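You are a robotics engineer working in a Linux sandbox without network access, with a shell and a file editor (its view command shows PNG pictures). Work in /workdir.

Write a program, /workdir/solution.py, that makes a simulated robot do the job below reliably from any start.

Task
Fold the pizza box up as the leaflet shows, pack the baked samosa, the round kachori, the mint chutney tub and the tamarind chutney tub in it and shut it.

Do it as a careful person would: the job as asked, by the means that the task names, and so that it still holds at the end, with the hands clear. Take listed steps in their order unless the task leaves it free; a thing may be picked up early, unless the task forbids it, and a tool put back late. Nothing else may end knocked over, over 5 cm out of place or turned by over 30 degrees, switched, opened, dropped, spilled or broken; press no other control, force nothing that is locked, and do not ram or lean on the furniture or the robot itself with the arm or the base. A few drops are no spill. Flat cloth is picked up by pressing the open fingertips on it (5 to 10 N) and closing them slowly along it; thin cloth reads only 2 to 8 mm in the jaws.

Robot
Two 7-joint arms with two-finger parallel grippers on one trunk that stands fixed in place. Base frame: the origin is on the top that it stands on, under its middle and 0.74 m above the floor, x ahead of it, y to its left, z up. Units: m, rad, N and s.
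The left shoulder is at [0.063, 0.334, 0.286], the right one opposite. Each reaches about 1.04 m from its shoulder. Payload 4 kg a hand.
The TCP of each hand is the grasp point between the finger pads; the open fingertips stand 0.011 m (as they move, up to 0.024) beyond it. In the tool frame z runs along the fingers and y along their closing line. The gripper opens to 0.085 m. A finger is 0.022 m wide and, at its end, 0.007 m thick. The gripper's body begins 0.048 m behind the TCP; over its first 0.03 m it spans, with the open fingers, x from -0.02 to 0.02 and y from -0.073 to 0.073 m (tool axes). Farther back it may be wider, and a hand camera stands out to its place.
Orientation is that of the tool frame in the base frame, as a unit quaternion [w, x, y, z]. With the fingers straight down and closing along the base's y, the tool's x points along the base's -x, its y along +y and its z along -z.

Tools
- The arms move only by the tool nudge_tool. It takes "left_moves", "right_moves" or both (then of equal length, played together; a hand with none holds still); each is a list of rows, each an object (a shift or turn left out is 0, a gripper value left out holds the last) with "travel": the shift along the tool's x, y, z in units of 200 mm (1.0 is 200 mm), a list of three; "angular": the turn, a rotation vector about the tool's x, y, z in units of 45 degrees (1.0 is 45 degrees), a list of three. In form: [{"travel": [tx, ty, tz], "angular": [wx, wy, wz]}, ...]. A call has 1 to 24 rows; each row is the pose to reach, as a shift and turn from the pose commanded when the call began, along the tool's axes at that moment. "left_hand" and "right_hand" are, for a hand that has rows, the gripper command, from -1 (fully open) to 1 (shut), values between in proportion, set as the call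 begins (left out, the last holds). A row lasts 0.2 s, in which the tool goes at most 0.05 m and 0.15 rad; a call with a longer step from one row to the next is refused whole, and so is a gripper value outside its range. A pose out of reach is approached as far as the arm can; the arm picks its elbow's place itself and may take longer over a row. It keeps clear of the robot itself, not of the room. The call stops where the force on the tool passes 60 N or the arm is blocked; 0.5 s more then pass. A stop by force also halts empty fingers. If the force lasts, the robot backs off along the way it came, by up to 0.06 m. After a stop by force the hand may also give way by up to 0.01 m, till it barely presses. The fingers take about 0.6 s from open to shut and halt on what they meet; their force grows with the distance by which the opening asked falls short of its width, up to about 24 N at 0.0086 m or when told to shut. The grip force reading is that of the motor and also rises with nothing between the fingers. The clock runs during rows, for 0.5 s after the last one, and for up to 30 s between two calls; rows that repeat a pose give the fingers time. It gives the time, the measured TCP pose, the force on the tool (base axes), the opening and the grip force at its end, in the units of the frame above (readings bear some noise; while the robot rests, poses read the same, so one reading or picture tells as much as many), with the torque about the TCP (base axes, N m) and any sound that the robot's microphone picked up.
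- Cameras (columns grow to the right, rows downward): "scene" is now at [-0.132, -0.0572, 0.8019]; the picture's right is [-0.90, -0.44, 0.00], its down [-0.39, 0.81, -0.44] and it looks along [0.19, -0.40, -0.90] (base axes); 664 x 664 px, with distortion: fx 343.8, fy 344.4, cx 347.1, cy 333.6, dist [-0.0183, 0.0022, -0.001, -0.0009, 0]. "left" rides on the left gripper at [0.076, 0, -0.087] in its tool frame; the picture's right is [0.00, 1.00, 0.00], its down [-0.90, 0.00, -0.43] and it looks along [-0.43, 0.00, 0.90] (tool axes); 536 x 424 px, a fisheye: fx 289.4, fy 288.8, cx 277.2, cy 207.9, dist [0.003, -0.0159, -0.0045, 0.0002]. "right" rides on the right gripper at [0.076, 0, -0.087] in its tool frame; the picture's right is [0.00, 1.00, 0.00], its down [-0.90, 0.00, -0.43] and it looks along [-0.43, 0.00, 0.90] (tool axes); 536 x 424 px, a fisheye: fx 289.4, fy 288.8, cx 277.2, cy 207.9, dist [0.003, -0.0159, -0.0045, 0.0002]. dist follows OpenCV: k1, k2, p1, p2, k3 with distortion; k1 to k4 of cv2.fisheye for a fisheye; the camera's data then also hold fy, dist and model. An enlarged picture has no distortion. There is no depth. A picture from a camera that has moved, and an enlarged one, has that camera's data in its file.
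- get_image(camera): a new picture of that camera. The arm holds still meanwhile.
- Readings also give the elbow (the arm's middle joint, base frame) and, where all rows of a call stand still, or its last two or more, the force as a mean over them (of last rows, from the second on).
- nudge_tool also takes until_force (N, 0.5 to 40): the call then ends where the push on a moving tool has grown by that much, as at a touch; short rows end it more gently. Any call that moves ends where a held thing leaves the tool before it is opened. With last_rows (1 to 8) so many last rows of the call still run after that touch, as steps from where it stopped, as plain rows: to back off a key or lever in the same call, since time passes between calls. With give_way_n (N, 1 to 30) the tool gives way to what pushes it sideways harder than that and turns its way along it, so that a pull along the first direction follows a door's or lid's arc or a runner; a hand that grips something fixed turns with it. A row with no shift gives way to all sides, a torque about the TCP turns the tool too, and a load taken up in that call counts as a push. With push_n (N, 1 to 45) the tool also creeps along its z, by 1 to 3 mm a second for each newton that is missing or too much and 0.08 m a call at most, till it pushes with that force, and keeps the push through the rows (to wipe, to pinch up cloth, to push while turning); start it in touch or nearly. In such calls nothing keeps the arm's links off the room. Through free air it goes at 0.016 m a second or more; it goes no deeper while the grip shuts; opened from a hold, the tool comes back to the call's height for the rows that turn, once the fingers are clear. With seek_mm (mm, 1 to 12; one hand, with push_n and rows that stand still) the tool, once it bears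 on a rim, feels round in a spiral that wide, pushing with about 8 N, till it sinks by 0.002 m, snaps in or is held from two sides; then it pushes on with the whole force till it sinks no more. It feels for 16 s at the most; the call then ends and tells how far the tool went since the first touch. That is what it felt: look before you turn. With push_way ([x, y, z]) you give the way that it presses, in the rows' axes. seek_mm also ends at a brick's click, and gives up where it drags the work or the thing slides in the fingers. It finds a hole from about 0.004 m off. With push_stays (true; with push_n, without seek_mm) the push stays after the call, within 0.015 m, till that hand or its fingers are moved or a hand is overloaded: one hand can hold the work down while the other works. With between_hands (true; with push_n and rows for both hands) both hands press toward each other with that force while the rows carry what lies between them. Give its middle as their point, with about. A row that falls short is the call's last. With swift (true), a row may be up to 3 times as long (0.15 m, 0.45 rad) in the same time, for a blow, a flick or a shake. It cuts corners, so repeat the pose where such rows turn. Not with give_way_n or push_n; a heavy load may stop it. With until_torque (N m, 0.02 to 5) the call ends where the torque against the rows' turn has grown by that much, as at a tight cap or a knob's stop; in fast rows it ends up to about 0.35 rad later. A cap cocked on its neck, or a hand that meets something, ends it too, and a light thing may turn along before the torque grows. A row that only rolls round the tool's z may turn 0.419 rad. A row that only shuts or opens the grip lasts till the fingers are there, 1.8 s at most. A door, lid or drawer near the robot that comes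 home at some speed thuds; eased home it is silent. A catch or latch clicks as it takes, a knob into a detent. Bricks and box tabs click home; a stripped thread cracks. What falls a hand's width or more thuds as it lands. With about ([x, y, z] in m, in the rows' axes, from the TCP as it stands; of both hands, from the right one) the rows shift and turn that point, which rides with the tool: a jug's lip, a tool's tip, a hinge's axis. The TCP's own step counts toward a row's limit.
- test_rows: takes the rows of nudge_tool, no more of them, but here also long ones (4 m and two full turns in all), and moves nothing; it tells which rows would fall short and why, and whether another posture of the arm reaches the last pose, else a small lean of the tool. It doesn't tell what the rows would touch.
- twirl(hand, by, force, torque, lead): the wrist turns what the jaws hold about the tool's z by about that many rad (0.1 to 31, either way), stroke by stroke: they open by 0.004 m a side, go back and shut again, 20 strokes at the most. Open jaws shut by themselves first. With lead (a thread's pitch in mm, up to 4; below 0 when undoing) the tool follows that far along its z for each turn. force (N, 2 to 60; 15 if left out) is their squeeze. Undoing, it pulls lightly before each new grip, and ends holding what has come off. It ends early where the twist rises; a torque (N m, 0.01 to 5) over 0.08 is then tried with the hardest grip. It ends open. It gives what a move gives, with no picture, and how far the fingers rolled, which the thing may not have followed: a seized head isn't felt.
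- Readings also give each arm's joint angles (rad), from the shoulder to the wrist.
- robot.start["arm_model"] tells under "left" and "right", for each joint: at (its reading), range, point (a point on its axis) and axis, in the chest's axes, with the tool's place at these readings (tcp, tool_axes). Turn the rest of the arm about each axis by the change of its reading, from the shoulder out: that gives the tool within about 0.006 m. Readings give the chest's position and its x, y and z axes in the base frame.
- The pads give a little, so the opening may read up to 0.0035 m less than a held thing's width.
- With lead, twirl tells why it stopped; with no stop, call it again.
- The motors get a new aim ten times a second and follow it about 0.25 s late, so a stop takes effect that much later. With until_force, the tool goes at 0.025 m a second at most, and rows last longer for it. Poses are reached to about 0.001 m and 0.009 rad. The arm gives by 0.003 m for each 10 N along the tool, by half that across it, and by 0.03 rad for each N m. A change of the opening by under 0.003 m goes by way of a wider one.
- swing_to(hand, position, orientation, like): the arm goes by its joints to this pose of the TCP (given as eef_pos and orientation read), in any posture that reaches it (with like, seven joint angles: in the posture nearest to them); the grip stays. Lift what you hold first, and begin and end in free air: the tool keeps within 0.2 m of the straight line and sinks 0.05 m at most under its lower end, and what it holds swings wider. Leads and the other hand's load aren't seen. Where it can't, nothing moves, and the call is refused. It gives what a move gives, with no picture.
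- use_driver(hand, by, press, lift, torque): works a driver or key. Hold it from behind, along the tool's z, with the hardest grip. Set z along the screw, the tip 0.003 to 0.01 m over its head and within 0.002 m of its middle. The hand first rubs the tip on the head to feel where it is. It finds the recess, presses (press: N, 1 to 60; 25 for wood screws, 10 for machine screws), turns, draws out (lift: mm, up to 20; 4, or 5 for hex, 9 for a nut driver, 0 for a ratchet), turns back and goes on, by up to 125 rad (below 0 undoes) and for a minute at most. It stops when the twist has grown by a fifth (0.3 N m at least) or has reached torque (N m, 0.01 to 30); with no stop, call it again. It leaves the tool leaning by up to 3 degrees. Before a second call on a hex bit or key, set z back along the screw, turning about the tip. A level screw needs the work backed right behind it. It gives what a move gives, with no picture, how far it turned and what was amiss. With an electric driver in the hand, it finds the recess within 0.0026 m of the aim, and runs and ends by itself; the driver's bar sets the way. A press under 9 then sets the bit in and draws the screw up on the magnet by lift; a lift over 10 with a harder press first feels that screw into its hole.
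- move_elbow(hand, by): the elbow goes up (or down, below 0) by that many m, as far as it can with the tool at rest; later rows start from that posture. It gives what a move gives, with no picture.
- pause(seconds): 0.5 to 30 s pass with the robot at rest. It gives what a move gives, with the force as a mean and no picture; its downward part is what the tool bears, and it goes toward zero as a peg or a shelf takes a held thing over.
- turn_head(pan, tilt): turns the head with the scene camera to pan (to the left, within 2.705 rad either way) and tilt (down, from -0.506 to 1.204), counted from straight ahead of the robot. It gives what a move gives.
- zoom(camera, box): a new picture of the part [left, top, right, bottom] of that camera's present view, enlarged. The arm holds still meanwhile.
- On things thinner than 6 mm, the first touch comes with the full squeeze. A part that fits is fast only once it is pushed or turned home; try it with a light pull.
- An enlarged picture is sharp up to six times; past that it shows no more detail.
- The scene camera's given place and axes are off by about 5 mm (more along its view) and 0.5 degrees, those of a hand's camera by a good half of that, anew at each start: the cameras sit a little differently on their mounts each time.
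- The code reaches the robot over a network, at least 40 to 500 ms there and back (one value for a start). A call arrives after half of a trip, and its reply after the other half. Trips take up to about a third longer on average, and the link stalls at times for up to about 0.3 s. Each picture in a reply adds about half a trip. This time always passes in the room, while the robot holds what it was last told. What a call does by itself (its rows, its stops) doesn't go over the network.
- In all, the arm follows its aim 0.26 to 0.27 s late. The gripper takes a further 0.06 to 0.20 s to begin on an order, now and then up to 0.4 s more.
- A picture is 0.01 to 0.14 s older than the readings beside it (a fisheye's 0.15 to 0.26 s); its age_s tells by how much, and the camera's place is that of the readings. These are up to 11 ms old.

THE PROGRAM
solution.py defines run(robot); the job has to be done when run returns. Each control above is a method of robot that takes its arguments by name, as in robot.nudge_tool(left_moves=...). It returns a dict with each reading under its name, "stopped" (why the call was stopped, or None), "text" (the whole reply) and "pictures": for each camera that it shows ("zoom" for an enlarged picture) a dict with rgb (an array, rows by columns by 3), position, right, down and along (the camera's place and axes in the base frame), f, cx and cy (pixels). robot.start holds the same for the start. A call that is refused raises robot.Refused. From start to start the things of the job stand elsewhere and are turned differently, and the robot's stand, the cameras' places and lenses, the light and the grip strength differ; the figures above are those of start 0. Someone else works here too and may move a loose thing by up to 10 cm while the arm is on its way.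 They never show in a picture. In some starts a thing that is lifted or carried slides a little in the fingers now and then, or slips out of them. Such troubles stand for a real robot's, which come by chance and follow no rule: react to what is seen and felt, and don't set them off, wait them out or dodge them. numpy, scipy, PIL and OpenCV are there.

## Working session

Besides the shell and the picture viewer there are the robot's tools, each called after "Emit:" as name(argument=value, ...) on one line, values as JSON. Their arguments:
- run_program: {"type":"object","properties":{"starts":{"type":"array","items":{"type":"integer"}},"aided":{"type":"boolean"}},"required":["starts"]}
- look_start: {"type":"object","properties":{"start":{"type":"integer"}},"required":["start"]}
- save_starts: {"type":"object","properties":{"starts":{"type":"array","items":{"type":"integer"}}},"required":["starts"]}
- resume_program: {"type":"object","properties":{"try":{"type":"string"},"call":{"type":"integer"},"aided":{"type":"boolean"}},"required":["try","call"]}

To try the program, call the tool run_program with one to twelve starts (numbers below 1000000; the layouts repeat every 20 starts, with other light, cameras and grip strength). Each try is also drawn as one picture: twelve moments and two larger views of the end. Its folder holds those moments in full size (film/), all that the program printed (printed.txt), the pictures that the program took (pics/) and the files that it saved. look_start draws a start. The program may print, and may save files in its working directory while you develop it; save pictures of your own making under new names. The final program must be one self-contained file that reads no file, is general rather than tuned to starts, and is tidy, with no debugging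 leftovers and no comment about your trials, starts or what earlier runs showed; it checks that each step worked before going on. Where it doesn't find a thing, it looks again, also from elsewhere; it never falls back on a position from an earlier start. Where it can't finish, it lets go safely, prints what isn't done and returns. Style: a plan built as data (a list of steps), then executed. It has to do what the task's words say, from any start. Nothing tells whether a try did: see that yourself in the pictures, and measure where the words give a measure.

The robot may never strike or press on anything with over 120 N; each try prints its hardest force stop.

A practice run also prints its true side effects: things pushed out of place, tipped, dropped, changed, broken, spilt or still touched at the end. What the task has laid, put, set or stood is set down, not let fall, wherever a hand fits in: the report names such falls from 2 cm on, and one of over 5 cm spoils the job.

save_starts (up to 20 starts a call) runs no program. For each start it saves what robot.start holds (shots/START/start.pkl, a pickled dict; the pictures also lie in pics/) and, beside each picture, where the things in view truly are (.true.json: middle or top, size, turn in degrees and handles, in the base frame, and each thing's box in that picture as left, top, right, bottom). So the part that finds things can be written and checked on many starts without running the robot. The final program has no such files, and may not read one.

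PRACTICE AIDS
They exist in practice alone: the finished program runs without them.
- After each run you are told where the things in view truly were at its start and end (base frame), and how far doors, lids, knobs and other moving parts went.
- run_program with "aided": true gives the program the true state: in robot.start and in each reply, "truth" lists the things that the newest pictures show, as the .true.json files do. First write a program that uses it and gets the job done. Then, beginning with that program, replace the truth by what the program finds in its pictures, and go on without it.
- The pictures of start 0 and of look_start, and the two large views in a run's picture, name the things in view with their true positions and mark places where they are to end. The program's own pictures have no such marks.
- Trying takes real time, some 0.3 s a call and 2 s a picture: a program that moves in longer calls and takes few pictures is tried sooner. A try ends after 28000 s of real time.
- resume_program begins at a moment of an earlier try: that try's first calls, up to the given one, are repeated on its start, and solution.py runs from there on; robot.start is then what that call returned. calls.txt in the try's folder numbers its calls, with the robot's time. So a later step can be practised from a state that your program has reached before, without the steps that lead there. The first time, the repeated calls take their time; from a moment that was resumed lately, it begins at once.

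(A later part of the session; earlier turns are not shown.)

Emit:
run_program(starts=[120,121,123,126,128,130,131,134,137,138], aided=true)

```text
start 120: the program ran to its end; ended at 1116 s after 549 calls; force stops 0; side effects: none; picture: runs/045_start120/film.png
truly, at the start (base frame, m): pizza box middle [0.184, -0.682, 0.002], turned -174.0 degrees; baked samosa middle [0.186, -0.438, 0.013], turned 79.0 degrees; pizza box inside top [0.184, -0.684, 0.003], turned -174.0 degrees; round kachori middle [0.326, -0.357, 0.014], turned 140.0 degrees; mint chutney tub middle [0.261, -0.263, 0.016], turned -21.0 degrees; tamarind chutney tub middle [0.237, -0.346, 0.016], turned 64.0 degrees; brown cone lid middle [0.295, 0.015, 0.01], turned 90.0 degrees; pink cone lid middle [0.295, -0.075, 0.01], turned 90.0 degrees; chocolate kulfi cone middle [0.19, -0.03, 0.056], turned 90.0 degrees; pistachio kulfi cone middle [0.19, 0.035, 0.056], turned 90.0 degrees; mango kulfi cone middle [0.19, -0.095, 0.056], turned 90.0 degrees; jamun kulfi cone middle [0.19, 0.1, 0.056], turned 90.0 degrees; rose kulfi cone middle [0.19, -0.16, 0.056], turned 90.0 degrees; cone holder middle [0.19, -0.03, 0.026], turned 90.0 degrees; pizza box left front ear middle [0.288, -0.549, 0.002], turned to -0.0 degrees (shut 90.0, open 0.0); pizza box left side middle [0.301, -0.671, 0.002], turned to 0.0 degrees (shut 90.0, open 0.0)
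truly, at the end (base frame, m): pizza box middle [0.335, -0.303, 0.002], turned 163.0 degrees; pizza box inside top [0.335, -0.304, 0.003], turned 163.0 degrees; pizza box wall top middle [0.362, -0.213, 0.053], turned to 81.0 degrees (shut 90.0, open 0.0); pizza box lid middle [0.333, -0.309, 0.049], turned to 94.3 degrees (shut 90.0, open 0.0); pizza box inner wall middle [0.361, -0.217, 0.028], turned to 98.1 degrees (shut 90.0, open 0.0); pizza box front wall middle [0.363, -0.21, 0.027], turned to 89.5 degrees (shut 90.0, open 0.0); pizza box lid flap middle [0.36, -0.221, 0.025], turned to 85.5 degrees (shut 90.0, open 0.0); pizza box back wall middle [0.307, -0.396, 0.027], turned to 87.8 degrees (shut 90.0, open 0.0); pizza box right lid wing middle [0.254, -0.283, 0.029], turned to 100.3 degrees (shut 90.0, open 0.0); pizza box left lid wing middle [0.414, -0.331, 0.029], turned to 99.7 degrees (shut 90.0, open 0.0); pizza box right side middle [0.248, -0.276, 0.027], turned to 89.6 degrees (shut 90.0, open 0.0); pizza box left side middle [0.423, -0.329, 0.027], turned to 89.8 degrees (shut 90.0, open 0.0); rose kulfi cone middle [0.19, -0.16, 0.056], turned 90.0 degrees; mango kulfi cone middle [0.19, -0.095, 0.056], turned 90.0 degrees; pink cone lid middle [0.295, -0.075, 0.01], turned 90.0 degrees; chocolate kulfi cone middle [0.19, -0.03, 0.056], turned 90.0 degrees
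truly, parts that move: pizza box left front ear turns from 90 (shut) to 0 (open) degrees: -0 at the start, -78.9 to 156.1 on the way, 89.6 at the end; pizza box left side turns from 90 (shut) to 0 (open) degrees: 0 at the start, 0 to 161.3 on the way, 89.8 at the end; pizza box inner wall turns from 90 (shut) to 0 (open) degrees: 0 at the start, 0 to 109.4 on the way, 98.1 at the end; pizza box wall top turns from 90 (shut) to 0 (open) degrees: -0 at the start, -0 to 97.9 on the way, 81 at the end; pizza box front wall turns from 90 (shut) to 0 (open) degrees: -0 at the start, -0 to 90.5 on the way, 89.5 at the end; pizza box left back ear turns from 90 (shut) to 0 (open) degrees: 0 at the start, -78.8 to 160.3 on the way, 90.6 at the end; pizza box back wall turns from 90 (shut) to 0 (open) degrees: -0 at the start, -0 to 90.6 on the way, 87.8 at the end; pizza box right side turns from 90 (shut) to 0 (open) degrees: 0 at the start, 0 to 160.7 on the way, 89.6 at the end
Setback: the tamarind chutney tub is not in the jaws
Setback: the left hand did not arrive: stopped in row 1 (left hand): the arm was blocked; the commanded pose is now the measured one
Setback: the right side did not stay folded
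The box is folded, packed and shut.

start 121: the program ran to its end; ended at 965 s after 412 calls; force stops 0; side effects: none; picture: runs/045_start121/film.png
truly, at the start (base frame, m): pizza box middle [0.2, -0.533, 0.002], turned -168.0 degrees; baked samosa middle [0.17, -0.098, 0.013], turned 115.0 degrees; pizza box inside top [0.2, -0.534, 0.003], turned -168.0 degrees; round kachori middle [0.019, -0.104, 0.014], turned -154.0 degrees; mint chutney tub middle [0.116, -0.201, 0.016], turned -94.0 degrees; tamarind chutney tub middle [0.283, -0.161, 0.016], turned -174.0 degrees; pizza box left side middle [0.314, -0.509, 0.002], turned to 0.0 degrees (shut 90.0, open 0.0); pizza box left back ear middle [0.339, -0.628, 0.002], turned to 0.0 degrees (shut 90.0, open 0.0); rose kulfi cone middle [0.19, 0.04, 0.056], turned 90.0 degrees; pizza box left front ear middle [0.29, -0.389, 0.002], turned to -0.0 degrees (shut 90.0, open 0.0); pizza box left lid wing middle [0.353, -0.749, 0.002], turned to 0.0 degrees (shut 90.0, open 0.0); pizza box back wall middle [0.224, -0.652, 0.002], turned to -0.0 degrees (shut 90.0, open 0.0); mango kulfi cone middle [0.19, 0.105, 0.056], turned 90.0 degrees; pink cone lid middle [0.295, 0.125, 0.01], turned 90.0 degrees; pizza box front wall middle [0.175, -0.413, 0.002], turned to -0.0 degrees (shut 90.0, open 0.0); pizza box lid middle [0.248, -0.767, 0.002], turned to 0.0 degrees (shut 90.0, open 0.0)
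truly, at the end (base frame, m): pizza box inside top [0.357, -0.182, 0.003], turned 178.0 degrees; pizza box lid middle [0.357, -0.186, 0.049], turned to 93.7 degrees (shut 90.0, open 0.0); pizza box wall top middle [0.361, -0.086, 0.053], turned to 84.7 degrees (shut 90.0, open 0.0); pizza box back wall middle [0.354, -0.277, 0.027], turned to 88.4 degrees (shut 90.0, open 0.0); pizza box right lid wing middle [0.274, -0.181, 0.029], turned to 101.0 degrees (shut 90.0, open 0.0); pizza box left lid wing middle [0.441, -0.187, 0.029], turned to 101.0 degrees (shut 90.0, open 0.0); pizza box inner wall middle [0.361, -0.09, 0.028], turned to 94.5 degrees (shut 90.0, open 0.0); pizza box right side middle [0.266, -0.177, 0.027], turned to 90.0 degrees (shut 90.0, open 0.0); pizza box lid flap middle [0.361, -0.095, 0.025], turned to 86.3 degrees (shut 90.0, open 0.0); pizza box left side middle [0.449, -0.183, 0.027], turned to 89.7 degrees (shut 90.0, open 0.0); pizza box front wall middle [0.361, -0.083, 0.027], turned to 89.5 degrees (shut 90.0, open 0.0); rose kulfi cone middle [0.19, 0.04, 0.056], turned 90.0 degrees; mango kulfi cone middle [0.19, 0.105, 0.056], turned 90.0 degrees; pink cone lid middle [0.295, 0.125, 0.01], turned 90.0 degrees; chocolate kulfi cone middle [0.19, 0.17, 0.056], turned 90.0 degrees
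truly, parts that move: pizza box left side turns from 90 (shut) to 0 (open) degrees: 0 at the start, 0 to 161.2 on the way, 89.7 at the end; pizza box left back ear turns from 90 (shut) to 0 (open) degrees: 0 at the start, -78.9 to 163 on the way, 94.5 at the end; pizza box left front ear turns from 90 (shut) to 0 (open) degrees: -0 at the start, -78.8 to 156 on the way, 89.6 at the end; pizza box left lid wing turns from 90 (shut) to 0 (open) degrees: 0 at the start, 0 to 172 on the way, 101 at the end; pizza box back wall turns from 90 (shut) to 0 (open) degrees: -0 at the start, -0.1 to 90.7 on the way, 88.4 at the end; pizza box front wall turns from 90 (shut) to 0 (open) degrees: -0 at the start, -0 to 90.5 on the way, 89.5 at the end; pizza box lid turns from 90 (shut) to 0 (open) degrees: 0 at the start, -0.2 to 93.7 on the way, 93.7 at the end; pizza box inner wall turns from 90 (shut) to 0 (open) degrees: 0 at the start, 0 to 108.9 on the way, 94.5 at the end
The box is folded, packed and shut.

start 123: the program ran to its end; ended at 995 s after 440 calls; force stops 0; side effects: none; picture: runs/045_start123/film.png
truly, at the start (base frame, m): pizza box middle [0.246, -0.214, 0.002], turned -4.0 degrees; baked samosa middle [0.037, 0.167, 0.013], turned -169.0 degrees; pizza box inside top [0.246, -0.212, 0.003], turned -4.0 degrees; round kachori middle [0.287, 0.276, 0.014], turned 102.0 degrees; mint chutney tub middle [0.167, 0.204, 0.016], turned -11.0 degrees; tamarind chutney tub middle [0.356, 0.193, 0.016], turned -114.0 degrees; pizza box right lid wing middle [0.369, 0.021, 0.002], turned to 0.0 degrees (shut 90.0, open 0.0); pizza box right back ear middle [0.371, -0.1, 0.002], turned to 0.0 degrees (shut 90.0, open 0.0);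 pizza box lid middle [0.262, 0.025, 0.002], turned to 0.0 degrees (shut 90.0, open 0.0); pizza box back wall middle [0.254, -0.092, 0.002], turned to -0.0 degrees (shut 90.0, open 0.0); pizza box lid flap middle [0.27, 0.137, 0.002], turned to 0.0 degrees (shut 90.0, open 0.0); pink cone lid middle [0.295, 0.425, 0.01], turned 90.0 degrees; pizza box right side middle [0.363, -0.222, 0.002], turned to 0.0 degrees (shut 90.0, open 0.0); rose kulfi cone middle [0.19, 0.34, 0.056], turned 90.0 degrees; pizza box left lid wing middle [0.156, 0.036, 0.002], turned to 0.0 degrees (shut 90.0, open 0.0); mango kulfi cone middle [0.19, 0.405, 0.056], turned 90.0 degrees
truly, at the end (base frame, m): pizza box inside top [0.322, -0.275, 0.003], turned -4.0 degrees; pizza box wall top middle [0.316, -0.37, 0.053], turned to 86.6 degrees (shut 90.0, open 0.0); pizza box lid middle [0.322, -0.27, 0.049], turned to 94.1 degrees (shut 90.0, open 0.0); pizza box inner wall middle [0.316, -0.366, 0.028], turned to 92.6 degrees (shut 90.0, open 0.0); pizza box front wall middle [0.315, -0.373, 0.027], turned to 89.4 degrees (shut 90.0, open 0.0); pizza box lid flap middle [0.316, -0.362, 0.025], turned to 85.8 degrees (shut 90.0, open 0.0); pizza box back wall middle [0.329, -0.179, 0.027], turned to 88.0 degrees (shut 90.0, open 0.0); pizza box right lid wing middle [0.406, -0.278, 0.029], turned to 100.2 degrees (shut 90.0, open 0.0); pizza box left lid wing middle [0.239, -0.267, 0.029], turned to 100.2 degrees (shut 90.0, open 0.0); pizza box right side middle [0.413, -0.283, 0.027], turned to 89.7 degrees (shut 90.0, open 0.0); pizza box left side middle [0.231, -0.271, 0.027], turned to 89.9 degrees (shut 90.0, open 0.0)
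truly, parts that move: pizza box right lid wing turns from 90 (shut) to 0 (open) degrees: 0 at the start, 0 to 172 on the way, 100.2 at the end; pizza box right back ear turns from 90 (shut) to 0 (open) degrees: 0 at the start, -78.9 to 160.9 on the way, 94.9 at the end; pizza box lid turns from 90 (shut) to 0 (open) degrees: 0 at the start, -0.1 to 94.1 on the way, 94.1 at the end; pizza box back wall turns from 90 (shut) to 0 (open) degrees: -0 at the start, -0 to 90.6 on the way, 88 at the end; pizza box lid flap turns from 90 (shut) to 0 (open) degrees: 0 at the start, 0 to 115.5 on the way, 85.8 at the end; pizza box right side turns from 90 (shut) to 0 (open) degrees: 0 at the start, 0 to 161.5 on the way, 89.7 at the end; pizza box left lid wing turns from 90 (shut) to 0 (open) degrees: 0 at the start, 0 to 172 on the way, 100.2 at the end; pizza box left back ear turns from 90 (shut) to 0 (open) degrees: 0 at the start, -74.3 to 171.3 on the way, 93 at the end
The box is folded, packed and shut.

start 126: the program ran to its end; ended at 808 s after 397 calls; force stops 0; side effects: none; picture: runs/045_start126/film.png
truly, at the start (base frame, m): pizza box middle [0.229, -0.205, 0.002], turned 40.0 degrees; baked samosa middle [0.391, -0.587, 0.013], turned 84.0 degrees; pizza box inside top [0.227, -0.204, 0.003], turned 40.0 degrees; round kachori middle [0.312, -0.436, 0.014], turned -15.0 degrees; mint chutney tub middle [0.189, -0.515, 0.016], turned 85.0 degrees; tamarind chutney tub middle [0.439, -0.362, 0.016], turned 166.0 degrees; box leaflet middle [0.391, -0.011, 0.133], turned -50.0 degrees; rose kulfi cone middle [0.53, -0.587, 0.056], turned -45.0 degrees; mango kulfi cone middle [0.576, -0.633, 0.056], turned -45.0 degrees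; chocolate kulfi cone middle [0.622, -0.679, 0.056], turned -45.0 degrees; pink cone lid middle [0.516, -0.721, 0.01], turned -45.0 degrees; pizza box right side middle [0.318, -0.129, 0.002], turned to 0.0 degrees (shut 90.0, open 0.0); pizza box right front ear middle [0.397, -0.223, 0.002], turned to -0.0 degrees (shut 90.0, open 0.0); cone holder middle [0.622, -0.679, 0.026], turned -45.0 degrees; pistachio kulfi cone middle [0.668, -0.725, 0.056], turned -45.0 degrees; brown cone lid middle [0.58, -0.785, 0.01], turned -45.0 degrees
truly, at the end (base frame, m): pizza box middle [0.304, -0.285, 0.002], turned 44.0 degrees; baked samosa middle [0.42, -0.631, 0.013], turned 94.0 degrees; pizza box inside top [0.303, -0.283, 0.003], turned 44.0 degrees; round kachori middle [0.701, -0.596, 0.014], turned 131.0 degrees; mint chutney tub middle [0.789, -0.509, 0.016], turned 176.0 degrees; tamarind chutney tub middle [0.126, 0.209, 0.016], turned 121.0 degrees; pizza box inner wall middle [0.4, -0.385, 0.041], turned to 73.9 degrees (shut 90.0, open 0.0); pizza box right front ear middle [0.417, -0.312, 0.027], turned to 82.1 degrees (shut 90.0, open 0.0); pizza box left front ear middle [0.326, -0.398, 0.027], turned to 81.7 degrees (shut 90.0, open 0.0); box leaflet middle [0.391, -0.011, 0.133], turned -50.0 degrees; pizza box right side middle [0.371, -0.221, 0.027], turned to 89.1 degrees (shut 90.0, open 0.0); pizza box right back ear middle [0.283, -0.17, 0.027], turned to 80.1 degrees (shut 90.0, open 0.0); pizza box left side middle [0.238, -0.348, 0.027], turned to 90.1 degrees (shut 90.0, open 0.0); pizza box wall top middle [0.407, -0.392, 0.017], turned to 30.4 degrees (shut 90.0, open 0.0); pizza box front wall middle [0.388, -0.373, 0.008], turned to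 14.7 degrees (shut 90.0, open 0.0); pizza box left back ear middle [0.189, -0.256, 0.027], turned to 75.5 degrees (shut 90.0, open 0.0)
truly, parts that move: pizza box right side turns from 90 (shut) to 0 (open) degrees: 0 at the start, 0 to 156.5 on the way, 89.1 at the end; pizza box right front ear turns from 90 (shut) to 0 (open) degrees: -0 at the start, -57.6 to 160.6 on the way, 82.1 at the end; pizza box right back ear turns from 90 (shut) to 0 (open) degrees: 0 at the start, -64.5 to 158.6 on the way, 80.1 at the end; pizza box right lid wing turns from 90 (shut) to 0 (open) degrees: 0 at the start, 0 to 0.1 on the way, 0 at the end; pizza box inner wall turns from 90 (shut) to 0 (open) degrees: 0 at the start, 0 to 132.4 on the way, 73.9 at the end; pizza box wall top turns from 90 (shut) to 0 (open) degrees: -0 at the start, -0 to 59.1 on the way, 30.4 at the end; pizza box front wall turns from 90 (shut) to 0 (open) degrees: -0 at the start, -0 to 90.5 on the way, 14.7 at the end; pizza box left front ear turns from 90 (shut) to 0 (open) degrees: -0 at the start, -72.7 to 159.8 on the way, 81.7 at the end
Setback: the baked samosa is not in the jaws
Setback: the front wall did not stay folded
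Setback: the box was not felt under the holding hand
Setback: the front wall did not stay folded
Setback: the box was not felt under the holding hand
Setback: the front wall did not stay folded
Setback: the box was not felt under the holding hand
Setback: the front wall did not stay folded

start 128: the program ran to its end; ended at 782 s after 338 calls; force stops 0; side effects: none; picture: runs/045_start128/film.png
truly, at the start (base frame, m): pizza box middle [0.244, -0.487, 0.002], turned -162.0 degrees; baked samosa middle [0.236, -0.061, 0.013], turned 86.0 degrees; pizza box inside top [0.245, -0.488, 0.003], turned -162.0 degrees; round kachori middle [0.121, -0.23, 0.014], turned 93.0 degrees; mint chutney tub middle [0.336, -0.199, 0.016], turned 100.0 degrees; tamarind chutney tub middle [0.115, -0.156, 0.016], turned 0.0 degrees; pizza box left side middle [0.356, -0.451, 0.002], turned to 0.0 degrees (shut 90.0, open 0.0); rose kulfi cone middle [0.19, 0.04, 0.056], turned 90.0 degrees; pizza box left back ear middle [0.393, -0.567, 0.002], turned to 0.0 degrees (shut 90.0, open 0.0); mango kulfi cone middle [0.19, 0.105, 0.056], turned 90.0 degrees; pink cone lid middle [0.295, 0.125, 0.01], turned 90.0 degrees; pizza box left front ear middle [0.318, -0.334, 0.002], turned to -0.0 degrees (shut 90.0, open 0.0); chocolate kulfi cone middle [0.19, 0.17, 0.056], turned 90.0 degrees; pizza box back wall middle [0.281, -0.603, 0.002], turned to -0.0 degrees (shut 90.0, open 0.0); pizza box left lid wing middle [0.42, -0.685, 0.002], turned to 0.0 degrees (shut 90.0, open 0.0); brown cone lid middle [0.295, 0.215, 0.01], turned 90.0 degrees
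truly, at the end (base frame, m): pizza box middle [0.357, -0.288, 0.002], turned 173.0 degrees; baked samosa middle [0.236, -0.061, 0.013], turned 86.0 degrees; pizza box inside top [0.357, -0.29, 0.003], turned 173.0 degrees; round kachori middle [0.121, -0.23, 0.014], turned 93.0 degrees; mint chutney tub middle [0.339, -0.09, 0.016], turned 100.0 degrees; tamarind chutney tub middle [0.115, -0.156, 0.016], turned 0.0 degrees; pizza box right back ear middle [0.283, -0.378, 0.027], turned to 81.4 degrees (shut 90.0, open 0.0); pizza box left back ear middle [0.409, -0.386, 0.027], turned to 94.9 degrees (shut 90.0, open 0.0); pizza box back wall middle [0.343, -0.41, 0.002], turned to -0.1 degrees (shut 90.0, open 0.0); pizza box right side middle [0.266, -0.278, 0.027], turned to 89.9 degrees (shut 90.0, open 0.0); pizza box left side middle [0.448, -0.299, 0.027], turned to 89.9 degrees (shut 90.0, open 0.0); pizza box lid middle [0.329, -0.526, 0.002], turned to 0.1 degrees (shut 90.0, open 0.0); pizza box wall top middle [0.368, -0.195, 0.053], turned to 84.3 degrees (shut 90.0, open 0.0); pizza box right lid wing middle [0.222, -0.517, 0.002], turned to 0.0 degrees (shut 90.0, open 0.0); pizza box left lid wing middle [0.435, -0.542, 0.002], turned to 0.0 degrees (shut 90.0, open 0.0); pizza box inner wall middle [0.367, -0.199, 0.028], turned to 94.9 degrees (shut 90.0, open 0.0)
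truly, parts that move: pizza box left side turns from 90 (shut) to 0 (open) degrees: 0 at the start, 0 to 161.3 on the way, 89.9 at the end; pizza box left back ear turns from 90 (shut) to 0 (open) degrees: 0 at the start, -78.9 to 161.7 on the way, 94.9 at the end; pizza box left front ear turns from 90 (shut) to 0 (open) degrees: -0 at the start, -78.9 to 161.1 on the way, 89.6 at the end; pizza box back wall turns from 90 (shut) to 0 (open) degrees: -0 at the start, -0.4 to 0.3 on the way, -0.1 at the end; pizza box left lid wing turns from 90 (shut) to 0 (open) degrees: 0 at the start, 0 to 0 on the way, 0 at the end; pizza box front wall turns from 90 (shut) to 0 (open) degrees: -0 at the start, -0 to 90.5 on the way, 89.5 at the end; pizza box wall top turns from 90 (shut) to 0 (open) degrees: -0 at the start, -0.1 to 97.8 on the way, 84.3 at the end; pizza box inner wall turns from 90 (shut) to 0 (open) degrees: 0 at the start, 0 to 109 on the way, 94.9 at the end
Setback: its edge slipped off the finger
Setback: the left side did not stay folded
Setback: the hands have no room to fold the right back ear
Setback: the hands have no room to fold the right back ear
Setback: the hands have no room to fold the right back ear
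Setback: the hands have no room to fold the right back ear

start 130: the program ran to its end; ended at 869 s after 443 calls; force stops 0; side effects: none; picture: runs/045_start130/film.png
truly, at the start (base frame, m): pizza box middle [0.264, -0.534, 0.002], turned -163.0 degrees; baked samosa middle [0.139, -0.104, 0.013], turned 7.0 degrees; pizza box inside top [0.265, -0.535, 0.003], turned -163.0 degrees; round kachori middle [0.263, -0.083, 0.014], turned 146.0 degrees; mint chutney tub middle [0.096, -0.23, 0.016], turned 35.0 degrees; tamarind chutney tub middle [0.239, -0.21, 0.016], turned -42.0 degrees; pizza box left back ear middle [0.412, -0.616, 0.002], turned to 0.0 degrees (shut 90.0, open 0.0); pizza box left side middle [0.377, -0.499, 0.002], turned to 0.0 degrees (shut 90.0, open 0.0); pizza box back wall middle [0.3, -0.651, 0.002], turned to -0.0 degrees (shut 90.0, open 0.0); pizza box left lid wing middle [0.438, -0.735, 0.002], turned to 0.0 degrees (shut 90.0, open 0.0); pizza box left front ear middle [0.341, -0.382, 0.002], turned to -0.0 degrees (shut 90.0, open 0.0); pizza box lid middle [0.334, -0.763, 0.002], turned to 0.0 degrees (shut 90.0, open 0.0); pizza box front wall middle [0.229, -0.417, 0.002], turned to -0.0 degrees (shut 90.0, open 0.0); pizza box wall top middle [0.22, -0.389, 0.002], turned to -0.0 degrees (shut 90.0, open 0.0); pizza box right back ear middle [0.188, -0.684, 0.002], turned to 0.0 degrees (shut 90.0, open 0.0); pizza box right side middle [0.152, -0.568, 0.002], turned to 0.0 degrees (shut 90.0, open 0.0)
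truly, at the end (base frame, m): pizza box middle [0.347, -0.303, 0.002], turned 170.0 degrees; pizza box inside top [0.347, -0.304, 0.003], turned 170.0 degrees; pizza box wall top middle [0.363, -0.21, 0.053], turned to 88.0 degrees (shut 90.0, open 0.0); pizza box lid middle [0.346, -0.309, 0.049], turned to 93.9 degrees (shut 90.0, open 0.0); pizza box inner wall middle [0.362, -0.214, 0.028], turned to 91.2 degrees (shut 90.0, open 0.0); pizza box front wall middle [0.363, -0.207, 0.027], turned to 89.4 degrees (shut 90.0, open 0.0); pizza box lid flap middle [0.361, -0.218, 0.025], turned to 86.0 degrees (shut 90.0, open 0.0); pizza box back wall middle [0.331, -0.399, 0.027], turned to 88.2 degrees (shut 90.0, open 0.0); pizza box right lid wing middle [0.264, -0.292, 0.029], turned to 99.9 degrees (shut 90.0, open 0.0); pizza box left lid wing middle [0.428, -0.32, 0.029], turned to 101.0 degrees (shut 90.0, open 0.0); pizza box right side middle [0.257, -0.287, 0.027], turned to 89.7 degrees (shut 90.0, open 0.0); pizza box left side middle [0.437, -0.318, 0.027], turned to 89.6 degrees (shut 90.0, open 0.0); rose kulfi cone middle [0.19, 0.04, 0.056], turned 90.0 degrees; mango kulfi cone middle [0.19, 0.105, 0.056], turned 90.0 degrees
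truly, parts that move: pizza box left back ear turns from 90 (shut) to 0 (open) degrees: 0 at the start, -61.8 to 159.4 on the way, 91.5 at the end; pizza box left side turns from 90 (shut) to 0 (open) degrees: 0 at the start, 0 to 155.6 on the way, 89.6 at the end; pizza box back wall turns from 90 (shut) to 0 (open) degrees: -0 at the start, -0.1 to 90.6 on the way, 88.2 at the end; pizza box left lid wing turns from 90 (shut) to 0 (open) degrees: 0 at the start, 0 to 172 on the way, 101 at the end; pizza box left front ear turns from 90 (shut) to 0 (open) degrees: -0 at the start, -54.7 to 156.2 on the way, 89.6 at the end; pizza box lid turns from 90 (shut) to 0 (open) degrees: 0 at the start, -0.3 to 93.9 on the way, 93.9 at the end; pizza box front wall turns from 90 (shut) to 0 (open) degrees: -0 at the start, -0 to 90.4 on the way, 89.4 at the end; pizza box wall top turns from 90 (shut) to 0 (open) degrees: -0 at the start, -0 to 98 on the way, 88 at the end
The box is folded, packed and shut.

start 131: the program ran to its end; ended at 1251 s after 605 calls; force stops 0; side effects: none; picture: runs/045_start131/film.png
truly, at the start (base frame, m): pizza box middle [0.233, 0.261, 0.002], turned 1.0 degrees; baked samosa middle [0.12, 0.08, 0.013], turned 83.0 degrees; pizza box inside top [0.233, 0.262, 0.003], turned 1.0 degrees; round kachori middle [0.149, -0.204, 0.014], turned -114.0 degrees; mint chutney tub middle [0.113, -0.043, 0.016], turned 100.0 degrees; tamarind chutney tub middle [0.203, -0.103, 0.016], turned -165.0 degrees; box leaflet middle [0.512, 0.138, 0.133], turned -90.0 degrees; pizza box right front ear middle [0.351, 0.139, 0.002], turned to -0.0 degrees (shut 90.0, open 0.0); pizza box inner wall middle [0.235,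 0.081, 0.002], turned to 0.0 degrees (shut 90.0, open 0.0); pizza box wall top middle [0.234, 0.109, 0.002], turned to 0.0 degrees (shut 90.0, open 0.0); pizza box right back ear middle [0.349, 0.384, 0.002], turned to 0.0 degrees (shut 90.0, open 0.0); pizza box right side middle [0.35, 0.262, 0.002], turned to -0.0 degrees (shut 90.0, open 0.0); pizza box front wall middle [0.234, 0.138, 0.002], turned to -0.0 degrees (shut 90.0, open 0.0); pizza box right lid wing middle [0.338, 0.504, 0.002], turned to 0.0 degrees (shut 90.0, open 0.0); pizza box back wall middle [0.232, 0.383, 0.002], turned to 0.0 degrees (shut 90.0, open 0.0); pizza box lid middle [0.231, 0.5, 0.002], turned to -0.0 degrees (shut 90.0, open 0.0)
truly, at the end (base frame, m): pizza box middle [0.288, 0.059, 0.002], turned 11.0 degrees; pizza box inside top [0.288, 0.061, 0.003], turned 11.0 degrees; pizza box wall top middle [0.307, -0.033, 0.053], turned to 83.3 degrees (shut 90.0, open 0.0); pizza box lid middle [0.287, 0.066, 0.049], turned to 94.2 degrees (shut 90.0, open 0.0); pizza box inner wall middle [0.306, -0.029, 0.028], turned to 95.9 degrees (shut 90.0, open 0.0); pizza box front wall middle [0.307, -0.036, 0.027], turned to 89.5 degrees (shut 90.0, open 0.0); pizza box lid flap middle [0.305, -0.025, 0.025], turned to 85.6 degrees (shut 90.0, open 0.0); pizza box right lid wing middle [0.369, 0.08, 0.029], turned to 100.3 degrees (shut 90.0, open 0.0); pizza box left lid wing middle [0.206, 0.047, 0.029], turned to 100.4 degrees (shut 90.0, open 0.0); pizza box back wall middle [0.269, 0.155, 0.027], turned to 87.8 degrees (shut 90.0, open 0.0); pizza box right side middle [0.378, 0.077, 0.027], turned to 89.9 degrees (shut 90.0, open 0.0); pizza box left side middle [0.198, 0.041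, 0.027], turned to 89.9 degrees (shut 90.0, open 0.0); box leaflet middle [0.512, 0.138, 0.133], turned -90.0 degrees
truly, parts that move: pizza box right front ear turns from 90 (shut) to 0 (open) degrees: -0 at the start, -56.9 to 159.6 on the way, 89.6 at the end; pizza box inner wall turns from 90 (shut) to 0 (open) degrees: 0 at the start, 0 to 109.2 on the way, 95.9 at the end; pizza box wall top turns from 90 (shut) to 0 (open) degrees: 0 at the start, 0 to 97.5 on the way, 83.3 at the end; pizza box right back ear turns from 90 (shut) to 0 (open) degrees: 0 at the start, -63.8 to 168.5 on the way, 91.7 at the end; pizza box right side turns from 90 (shut) to 0 (open) degrees: -0 at the start, -0 to 156.3 on the way, 89.9 at the end; pizza box front wall turns from 90 (shut) to 0 (open) degrees: -0 at the start, -0 to 90 on the way, 89.5 at the end; pizza box right lid wing turns from 90 (shut) to 0 (open) degrees: 0 at the start, 0 to 172 on the way, 100.3 at the end; pizza box back wall turns from 90 (shut) to 0 (open) degrees: 0 at the start, -0.4 to 90.8 on the way, 87.8 at the end
Setback: the hands have no room to fold the back wall
Setback: the hands have no room to fold the left wing
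The box is folded, packed and shut.

start 134: the program ran to its end; ended at 1362 s after 713 calls; force stops 0; side effects: none; picture: runs/045_start134/film.png
truly, at the start (base frame, m): pizza box middle [0.156, -0.715, 0.002], turned -174.0 degrees; baked samosa middle [0.256, -0.463, 0.013], turned -115.0 degrees; pizza box inside top [0.156, -0.717, 0.003], turned -174.0 degrees; round kachori middle [0.218, -0.264, 0.014], turned 96.0 degrees; mint chutney tub middle [0.351, -0.612, 0.016], turned 50.0 degrees; tamarind chutney tub middle [0.348, -0.452, 0.016], turned -151.0 degrees; brown cone lid middle [0.295, 0.015, 0.01], turned 90.0 degrees; chocolate kulfi cone middle [0.19, -0.03, 0.056], turned 90.0 degrees; pistachio kulfi cone middle [0.19, 0.035, 0.056], turned 90.0 degrees; pink cone lid middle [0.295, -0.075, 0.01], turned 90.0 degrees; mango kulfi cone middle [0.19, -0.095, 0.056], turned 90.0 degrees; jamun kulfi cone middle [0.19, 0.1, 0.056], turned 90.0 degrees; rose kulfi cone middle [0.19, -0.16, 0.056], turned 90.0 degrees; cone holder middle [0.19, -0.03, 0.026], turned 90.0 degrees; pizza box left front ear middle [0.261, -0.582, 0.002], turned to -0.0 degrees (shut 90.0, open 0.0); freezer stand middle [0.22, 0.276, 0.036], turned 90.0 degrees
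truly, at the end (base frame, m): pizza box middle [0.351, -0.26, 0.002], turned 139.0 degrees; baked samosa middle [0.357, -0.313, 0.016], turned -39.0 degrees; pizza box inside top [0.35, -0.261, 0.003], turned 139.0 degrees; round kachori middle [0.35, -0.211, 0.017], turned 80.0 degrees; mint chutney tub middle [0.3, -0.264, 0.019], turned 53.0 degrees; tamarind chutney tub middle [0.403, -0.255, 0.019], turned 120.0 degrees; pizza box wall top middle [0.412, -0.189, 0.053], turned to 85.7 degrees (shut 90.0, open 0.0); pizza box inner wall middle [0.41, -0.192, 0.028], turned to 93.5 degrees (shut 90.0, open 0.0); pizza box left side middle [0.42, -0.32, 0.027], turned to 90.1 degrees (shut 90.0, open 0.0); pizza box front wall middle [0.414, -0.187, 0.027], turned to 89.5 degrees (shut 90.0, open 0.0); pizza box left back ear middle [0.339, -0.37, 0.027], turned to 94.2 degrees (shut 90.0, open 0.0); pizza box right side middle [0.282, -0.2, 0.027], turned to 89.8 degrees (shut 90.0, open 0.0); pizza box right back ear middle [0.245, -0.285, 0.027], turned to 100.4 degrees (shut 90.0, open 0.0); pizza box back wall middle [0.272, -0.351, 0.011], turned to 20.8 degrees (shut 90.0, open 0.0); pizza box left lid wing middle [0.271, -0.48, 0.082], turned to 99.8 degrees (shut 90.0, open 0.0); pink cone lid middle [0.295, -0.075, 0.01], turned 90.0 degrees
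truly, parts that move: pizza box left front ear turns from 90 (shut) to 0 (open) degrees: -0 at the start, -78.9 to 160.9 on the way, 89.6 at the end; pizza box left side turns from 90 (shut) to 0 (open) degrees: 0 at the start, 0 to 161.3 on the way, 90.1 at the end; pizza box inner wall turns from 90 (shut) to 0 (open) degrees: 0 at the start, 0 to 109.4 on the way, 93.5 at the end; pizza box wall top turns from 90 (shut) to 0 (open) degrees: 0 at the start, 0 to 97.8 on the way, 85.7 at the end; pizza box front wall turns from 90 (shut) to 0 (open) degrees: -0 at the start, -0 to 90.5 on the way, 89.5 at the end; pizza box left back ear turns from 90 (shut) to 0 (open) degrees: 0 at the start, -78.9 to 160.2 on the way, 94.2 at the end; pizza box back wall turns from 90 (shut) to 0 (open) degrees: -0 at the start, -0.4 to 87 on the way, 20.8 at the end; pizza box left lid wing turns from 90 (shut) to 0 (open) degrees: 0 at the start, 0 to 172 on the way, 99.8 at the end
Setback: its edge slipped off the finger
Setback: the right side did not stay folded
Setback: its edge slipped off the finger
Setback: the right side did not stay folded
Setback: the left hand did not arrive: out of reach
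Setback: the right front ear did not stay folded
Setback: the fingers met something beside the tamarind chutney tub
Setback: the fingers met something beside the tamarind chutney tub
Setback: the fingers met something beside the tamarind chutney tub
Setback: the fingers met something beside the tamarind chutney tub
Setback: the fingers met something beside the tamarind chutney tub
Setback: the fingers met something beside the tamarind chutney tub
Setback: the fingers met something beside the tamarind chutney tub
Setback: the fingers met something beside the tamarind chutney tub

start 137: the program ran to its end; ended at 1200 s after 548 calls; force stops 0; side effects: none; picture: runs/045_start137/film.png
truly, at the start (base frame, m): pizza box middle [0.234, -0.543, 0.002], turned -152.0 degrees; baked samosa middle [0.353, -0.339, 0.013], turned 41.0 degrees; pizza box inside top [0.235, -0.544, 0.003], turned -152.0 degrees; round kachori middle [0.279, -0.221, 0.014], turned -155.0 degrees; mint chutney tub middle [0.257, -0.132, 0.016], turned -117.0 degrees; tamarind chutney tub middle [0.08, -0.095, 0.016], turned -161.0 degrees; pizza box left back ear middle [0.395, -0.595, 0.002], turned to 0.0 degrees (shut 90.0, open 0.0); pizza box left lid wing middle [0.444, -0.706, 0.002], turned to 0.0 degrees (shut 90.0, open 0.0); pizza box left side middle [0.337, -0.487, 0.002], turned to 0.0 degrees (shut 90.0, open 0.0); pizza box back wall middle [0.292, -0.65, 0.002], turned to -0.0 degrees (shut 90.0, open 0.0); pizza box lid middle [0.348, -0.753, 0.002], turned to -0.0 degrees (shut 90.0, open 0.0); pink cone lid middle [0.295, 0.125, 0.01], turned 90.0 degrees; pizza box left front ear middle [0.279, -0.379, 0.002], turned to -0.0 degrees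 (shut 90.0, open 0.0); rose kulfi cone middle [0.19, 0.04, 0.056], turned 90.0 degrees; pizza box lid flap middle [0.401, -0.852, 0.002], turned to 0.0 degrees (shut 90.0, open 0.0); mango kulfi cone middle [0.19, 0.105, 0.056], turned 90.0 degrees
truly, at the end (base frame, m): pizza box lid middle [0.293, -0.312, 0.049], turned to 94.0 degrees (shut 90.0, open 0.0); pizza box right lid wing middle [0.349, -0.374, 0.029], turned to 100.9 degrees (shut 90.0, open 0.0); pizza box wall top middle [0.221, -0.382, 0.053], turned to 83.6 degrees (shut 90.0, open 0.0); pizza box right side middle [0.352, -0.383, 0.027], turned to 90.2 degrees (shut 90.0, open 0.0); pizza box inner wall middle [0.224, -0.38, 0.028], turned to 95.5 degrees (shut 90.0, open 0.0); pizza box lid flap middle [0.227, -0.376, 0.025], turned to 85.9 degrees (shut 90.0, open 0.0); pizza box front wall middle [0.219, -0.385, 0.027], turned to 89.5 degrees (shut 90.0, open 0.0); pizza box back wall middle [0.358, -0.249, 0.027], turned to 88.1 degrees (shut 90.0, open 0.0); pizza box left lid wing middle [0.233, -0.255, 0.029], turned to 101.0 degrees (shut 90.0, open 0.0); pizza box left side middle [0.224, -0.251, 0.027], turned to 89.7 degrees (shut 90.0, open 0.0); rose kulfi cone middle [0.19, 0.04, 0.056], turned 90.0 degrees; mango kulfi cone middle [0.19, 0.105, 0.056], turned 90.0 degrees; pink cone lid middle [0.295, 0.125, 0.01], turned 90.0 degrees
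truly, parts that move: pizza box left back ear turns from 90 (shut) to 0 (open) degrees: 0 at the start, -77 to 161.7 on the way, 93.8 at the end; pizza box left lid wing turns from 90 (shut) to 0 (open) degrees: 0 at the start, 0 to 172 on the way, 101 at the end; pizza box left side turns from 90 (shut) to 0 (open) degrees: 0 at the start, 0 to 160.9 on the way, 89.7 at the end; pizza box back wall turns from 90 (shut) to 0 (open) degrees: -0 at the start, -0.9 to 90.7 on the way, 88.1 at the end; pizza box lid turns from 90 (shut) to 0 (open) degrees: -0 at the start, -0.2 to 94 on the way, 94 at the end; pizza box left front ear turns from 90 (shut) to 0 (open) degrees: -0 at the start, -78.5 to 159 on the way, 89.6 at the end; pizza box lid flap turns from 90 (shut) to 0 (open) degrees: 0 at the start, 0 to 108.3 on the way, 85.9 at the end; pizza box right back ear turns from 90 (shut) to 0 (open) degrees: 0 at the start, -78.3 to 169.6 on the way, 93.9 at the end
Setback: its edge slipped off the finger
Setback: the left side did not stay folded
The box is folded, packed and shut.

start 138: the program ran to its end; ended at 799 s after 370 calls; force stops 0; side effects: none; picture: runs/045_start138/film.png
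truly, at the start (base frame, m): pizza box middle [0.167, 0.166, 0.002], turned 0.0 degrees; baked samosa middle [0.147, -0.156, 0.013], turned -70.0 degrees; pizza box inside top [0.167, 0.168, 0.003], turned 0.0 degrees; round kachori middle [0.243, -0.298, 0.014], turned 97.0 degrees; mint chutney tub middle [0.029, -0.189, 0.016], turned 150.0 degrees; tamarind chutney tub middle [0.145, -0.268, 0.016], turned -35.0 degrees; pizza box right front ear middle [0.283, 0.043, 0.002], turned to -0.0 degrees (shut 90.0, open 0.0); mango kulfi cone middle [0.16, -0.455, 0.056], turned -90.0 degrees; chocolate kulfi cone middle [0.16, -0.52, 0.056], turned -90.0 degrees; rose kulfi cone middle [0.16, -0.39, 0.056], turned -90.0 degrees; pizza box right side middle [0.284, 0.166, 0.002], turned to 0.0 degrees (shut 90.0, open 0.0); box leaflet middle [0.446, 0.278, 0.133], turned -100.0 degrees; pistachio kulfi cone middle [0.16, -0.585, 0.056], turned -90.0 degrees; pizza box wall top middle [0.166, 0.015, 0.002], turned to -0.0 degrees (shut 90.0, open 0.0); pizza box front wall middle [0.166, 0.044, 0.002], turned to -0.0 degrees (shut 90.0, open 0.0); pizza box inner wall middle [0.165, -0.013, 0.002], turned to 0.0 degrees (shut 90.0, open 0.0)
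truly, at the end (base frame, m): pizza box middle [0.5, -0.336, 0.002], turned 42.0 degrees; baked samosa middle [0.278, -0.43, 0.013], turned -165.0 degrees; pizza box inside top [0.499, -0.335, 0.003], turned 42.0 degrees; round kachori middle [0.461, -0.54, 0.014], turned 100.0 degrees; mint chutney tub middle [0.283, -0.51, 0.016], turned -165.0 degrees; tamarind chutney tub middle [0.368, -0.542, 0.016], turned -34.0 degrees; pizza box right back ear middle [0.489, -0.228, 0.027], turned to 99.9 degrees (shut 90.0, open 0.0); pizza box wall top middle [0.562, -0.406, 0.053], turned to 85.7 degrees (shut 90.0, open 0.0); pizza box left side middle [0.431, -0.397, 0.027], turned to 90.0 degrees (shut 90.0, open 0.0); pizza box left back ear middle [0.393, -0.311, 0.027], turned to 97.6 degrees (shut 90.0, open 0.0); pizza box inner wall middle [0.559, -0.404, 0.028], turned to 93.5 degrees (shut 90.0, open 0.0); pizza box back wall middle [0.419, -0.245, 0.002], turned to -0.3 degrees (shut 90.0, open 0.0); pizza box front wall middle [0.564, -0.409, 0.027], turned to 89.5 degrees (shut 90.0, open 0.0); pizza box right lid wing middle [0.419, -0.084, 0.002], turned to 0.1 degrees (shut 90.0, open 0.0); pizza box right side middle [0.568, -0.276, 0.027], turned to 89.8 degrees (shut 90.0, open 0.0); pizza box lid middle [0.341, -0.157, 0.002], turned to 0.2 degrees (shut 90.0, open 0.0)
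truly, parts that move: pizza box right front ear turns from 90 (shut) to 0 (open) degrees: -0 at the start, -76.7 to 160.8 on the way, 89.6 at the end; pizza box right side turns from 90 (shut) to 0 (open) degrees: 0 at the start, 0 to 161 on the way, 89.8 at the end; pizza box wall top turns from 90 (shut) to 0 (open) degrees: -0 at the start, -0 to 98 on the way, 85.7 at the end; pizza box front wall turns from 90 (shut) to 0 (open) degrees: -0 at the start, -0 to 90.5 on the way, 89.5 at the end; pizza box inner wall turns from 90 (shut) to 0 (open) degrees: 0 at the start, 0 to 109.8 on the way, 93.5 at the end; pizza box right back ear turns from 90 (shut) to 0 (open) degrees: 0 at the start, -78.9 to 168.9 on the way, 99.9 at the end; pizza box back wall turns from 90 (shut) to 0 (open) degrees: -0 at the start, -0.4 to 0.3 on the way, -0.3 at the end; pizza box left side turns from 90 (shut) to 0 (open) degrees: 0 at the start, 0 to 160.2 on the way, 90 at the end
Setback: the hands have no room to fold the back wall
Setback: the hands have no room to fold the back wall
Stopped: there is no place where the hands can work on the back wall. Not done: fold the back wall, fold the left wing, fold the right wing, fold the flap, pack the baked samosa, pack the round kachori, pack the mint chutney tub, pack the tamarind chutney tub, fold the lid
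```

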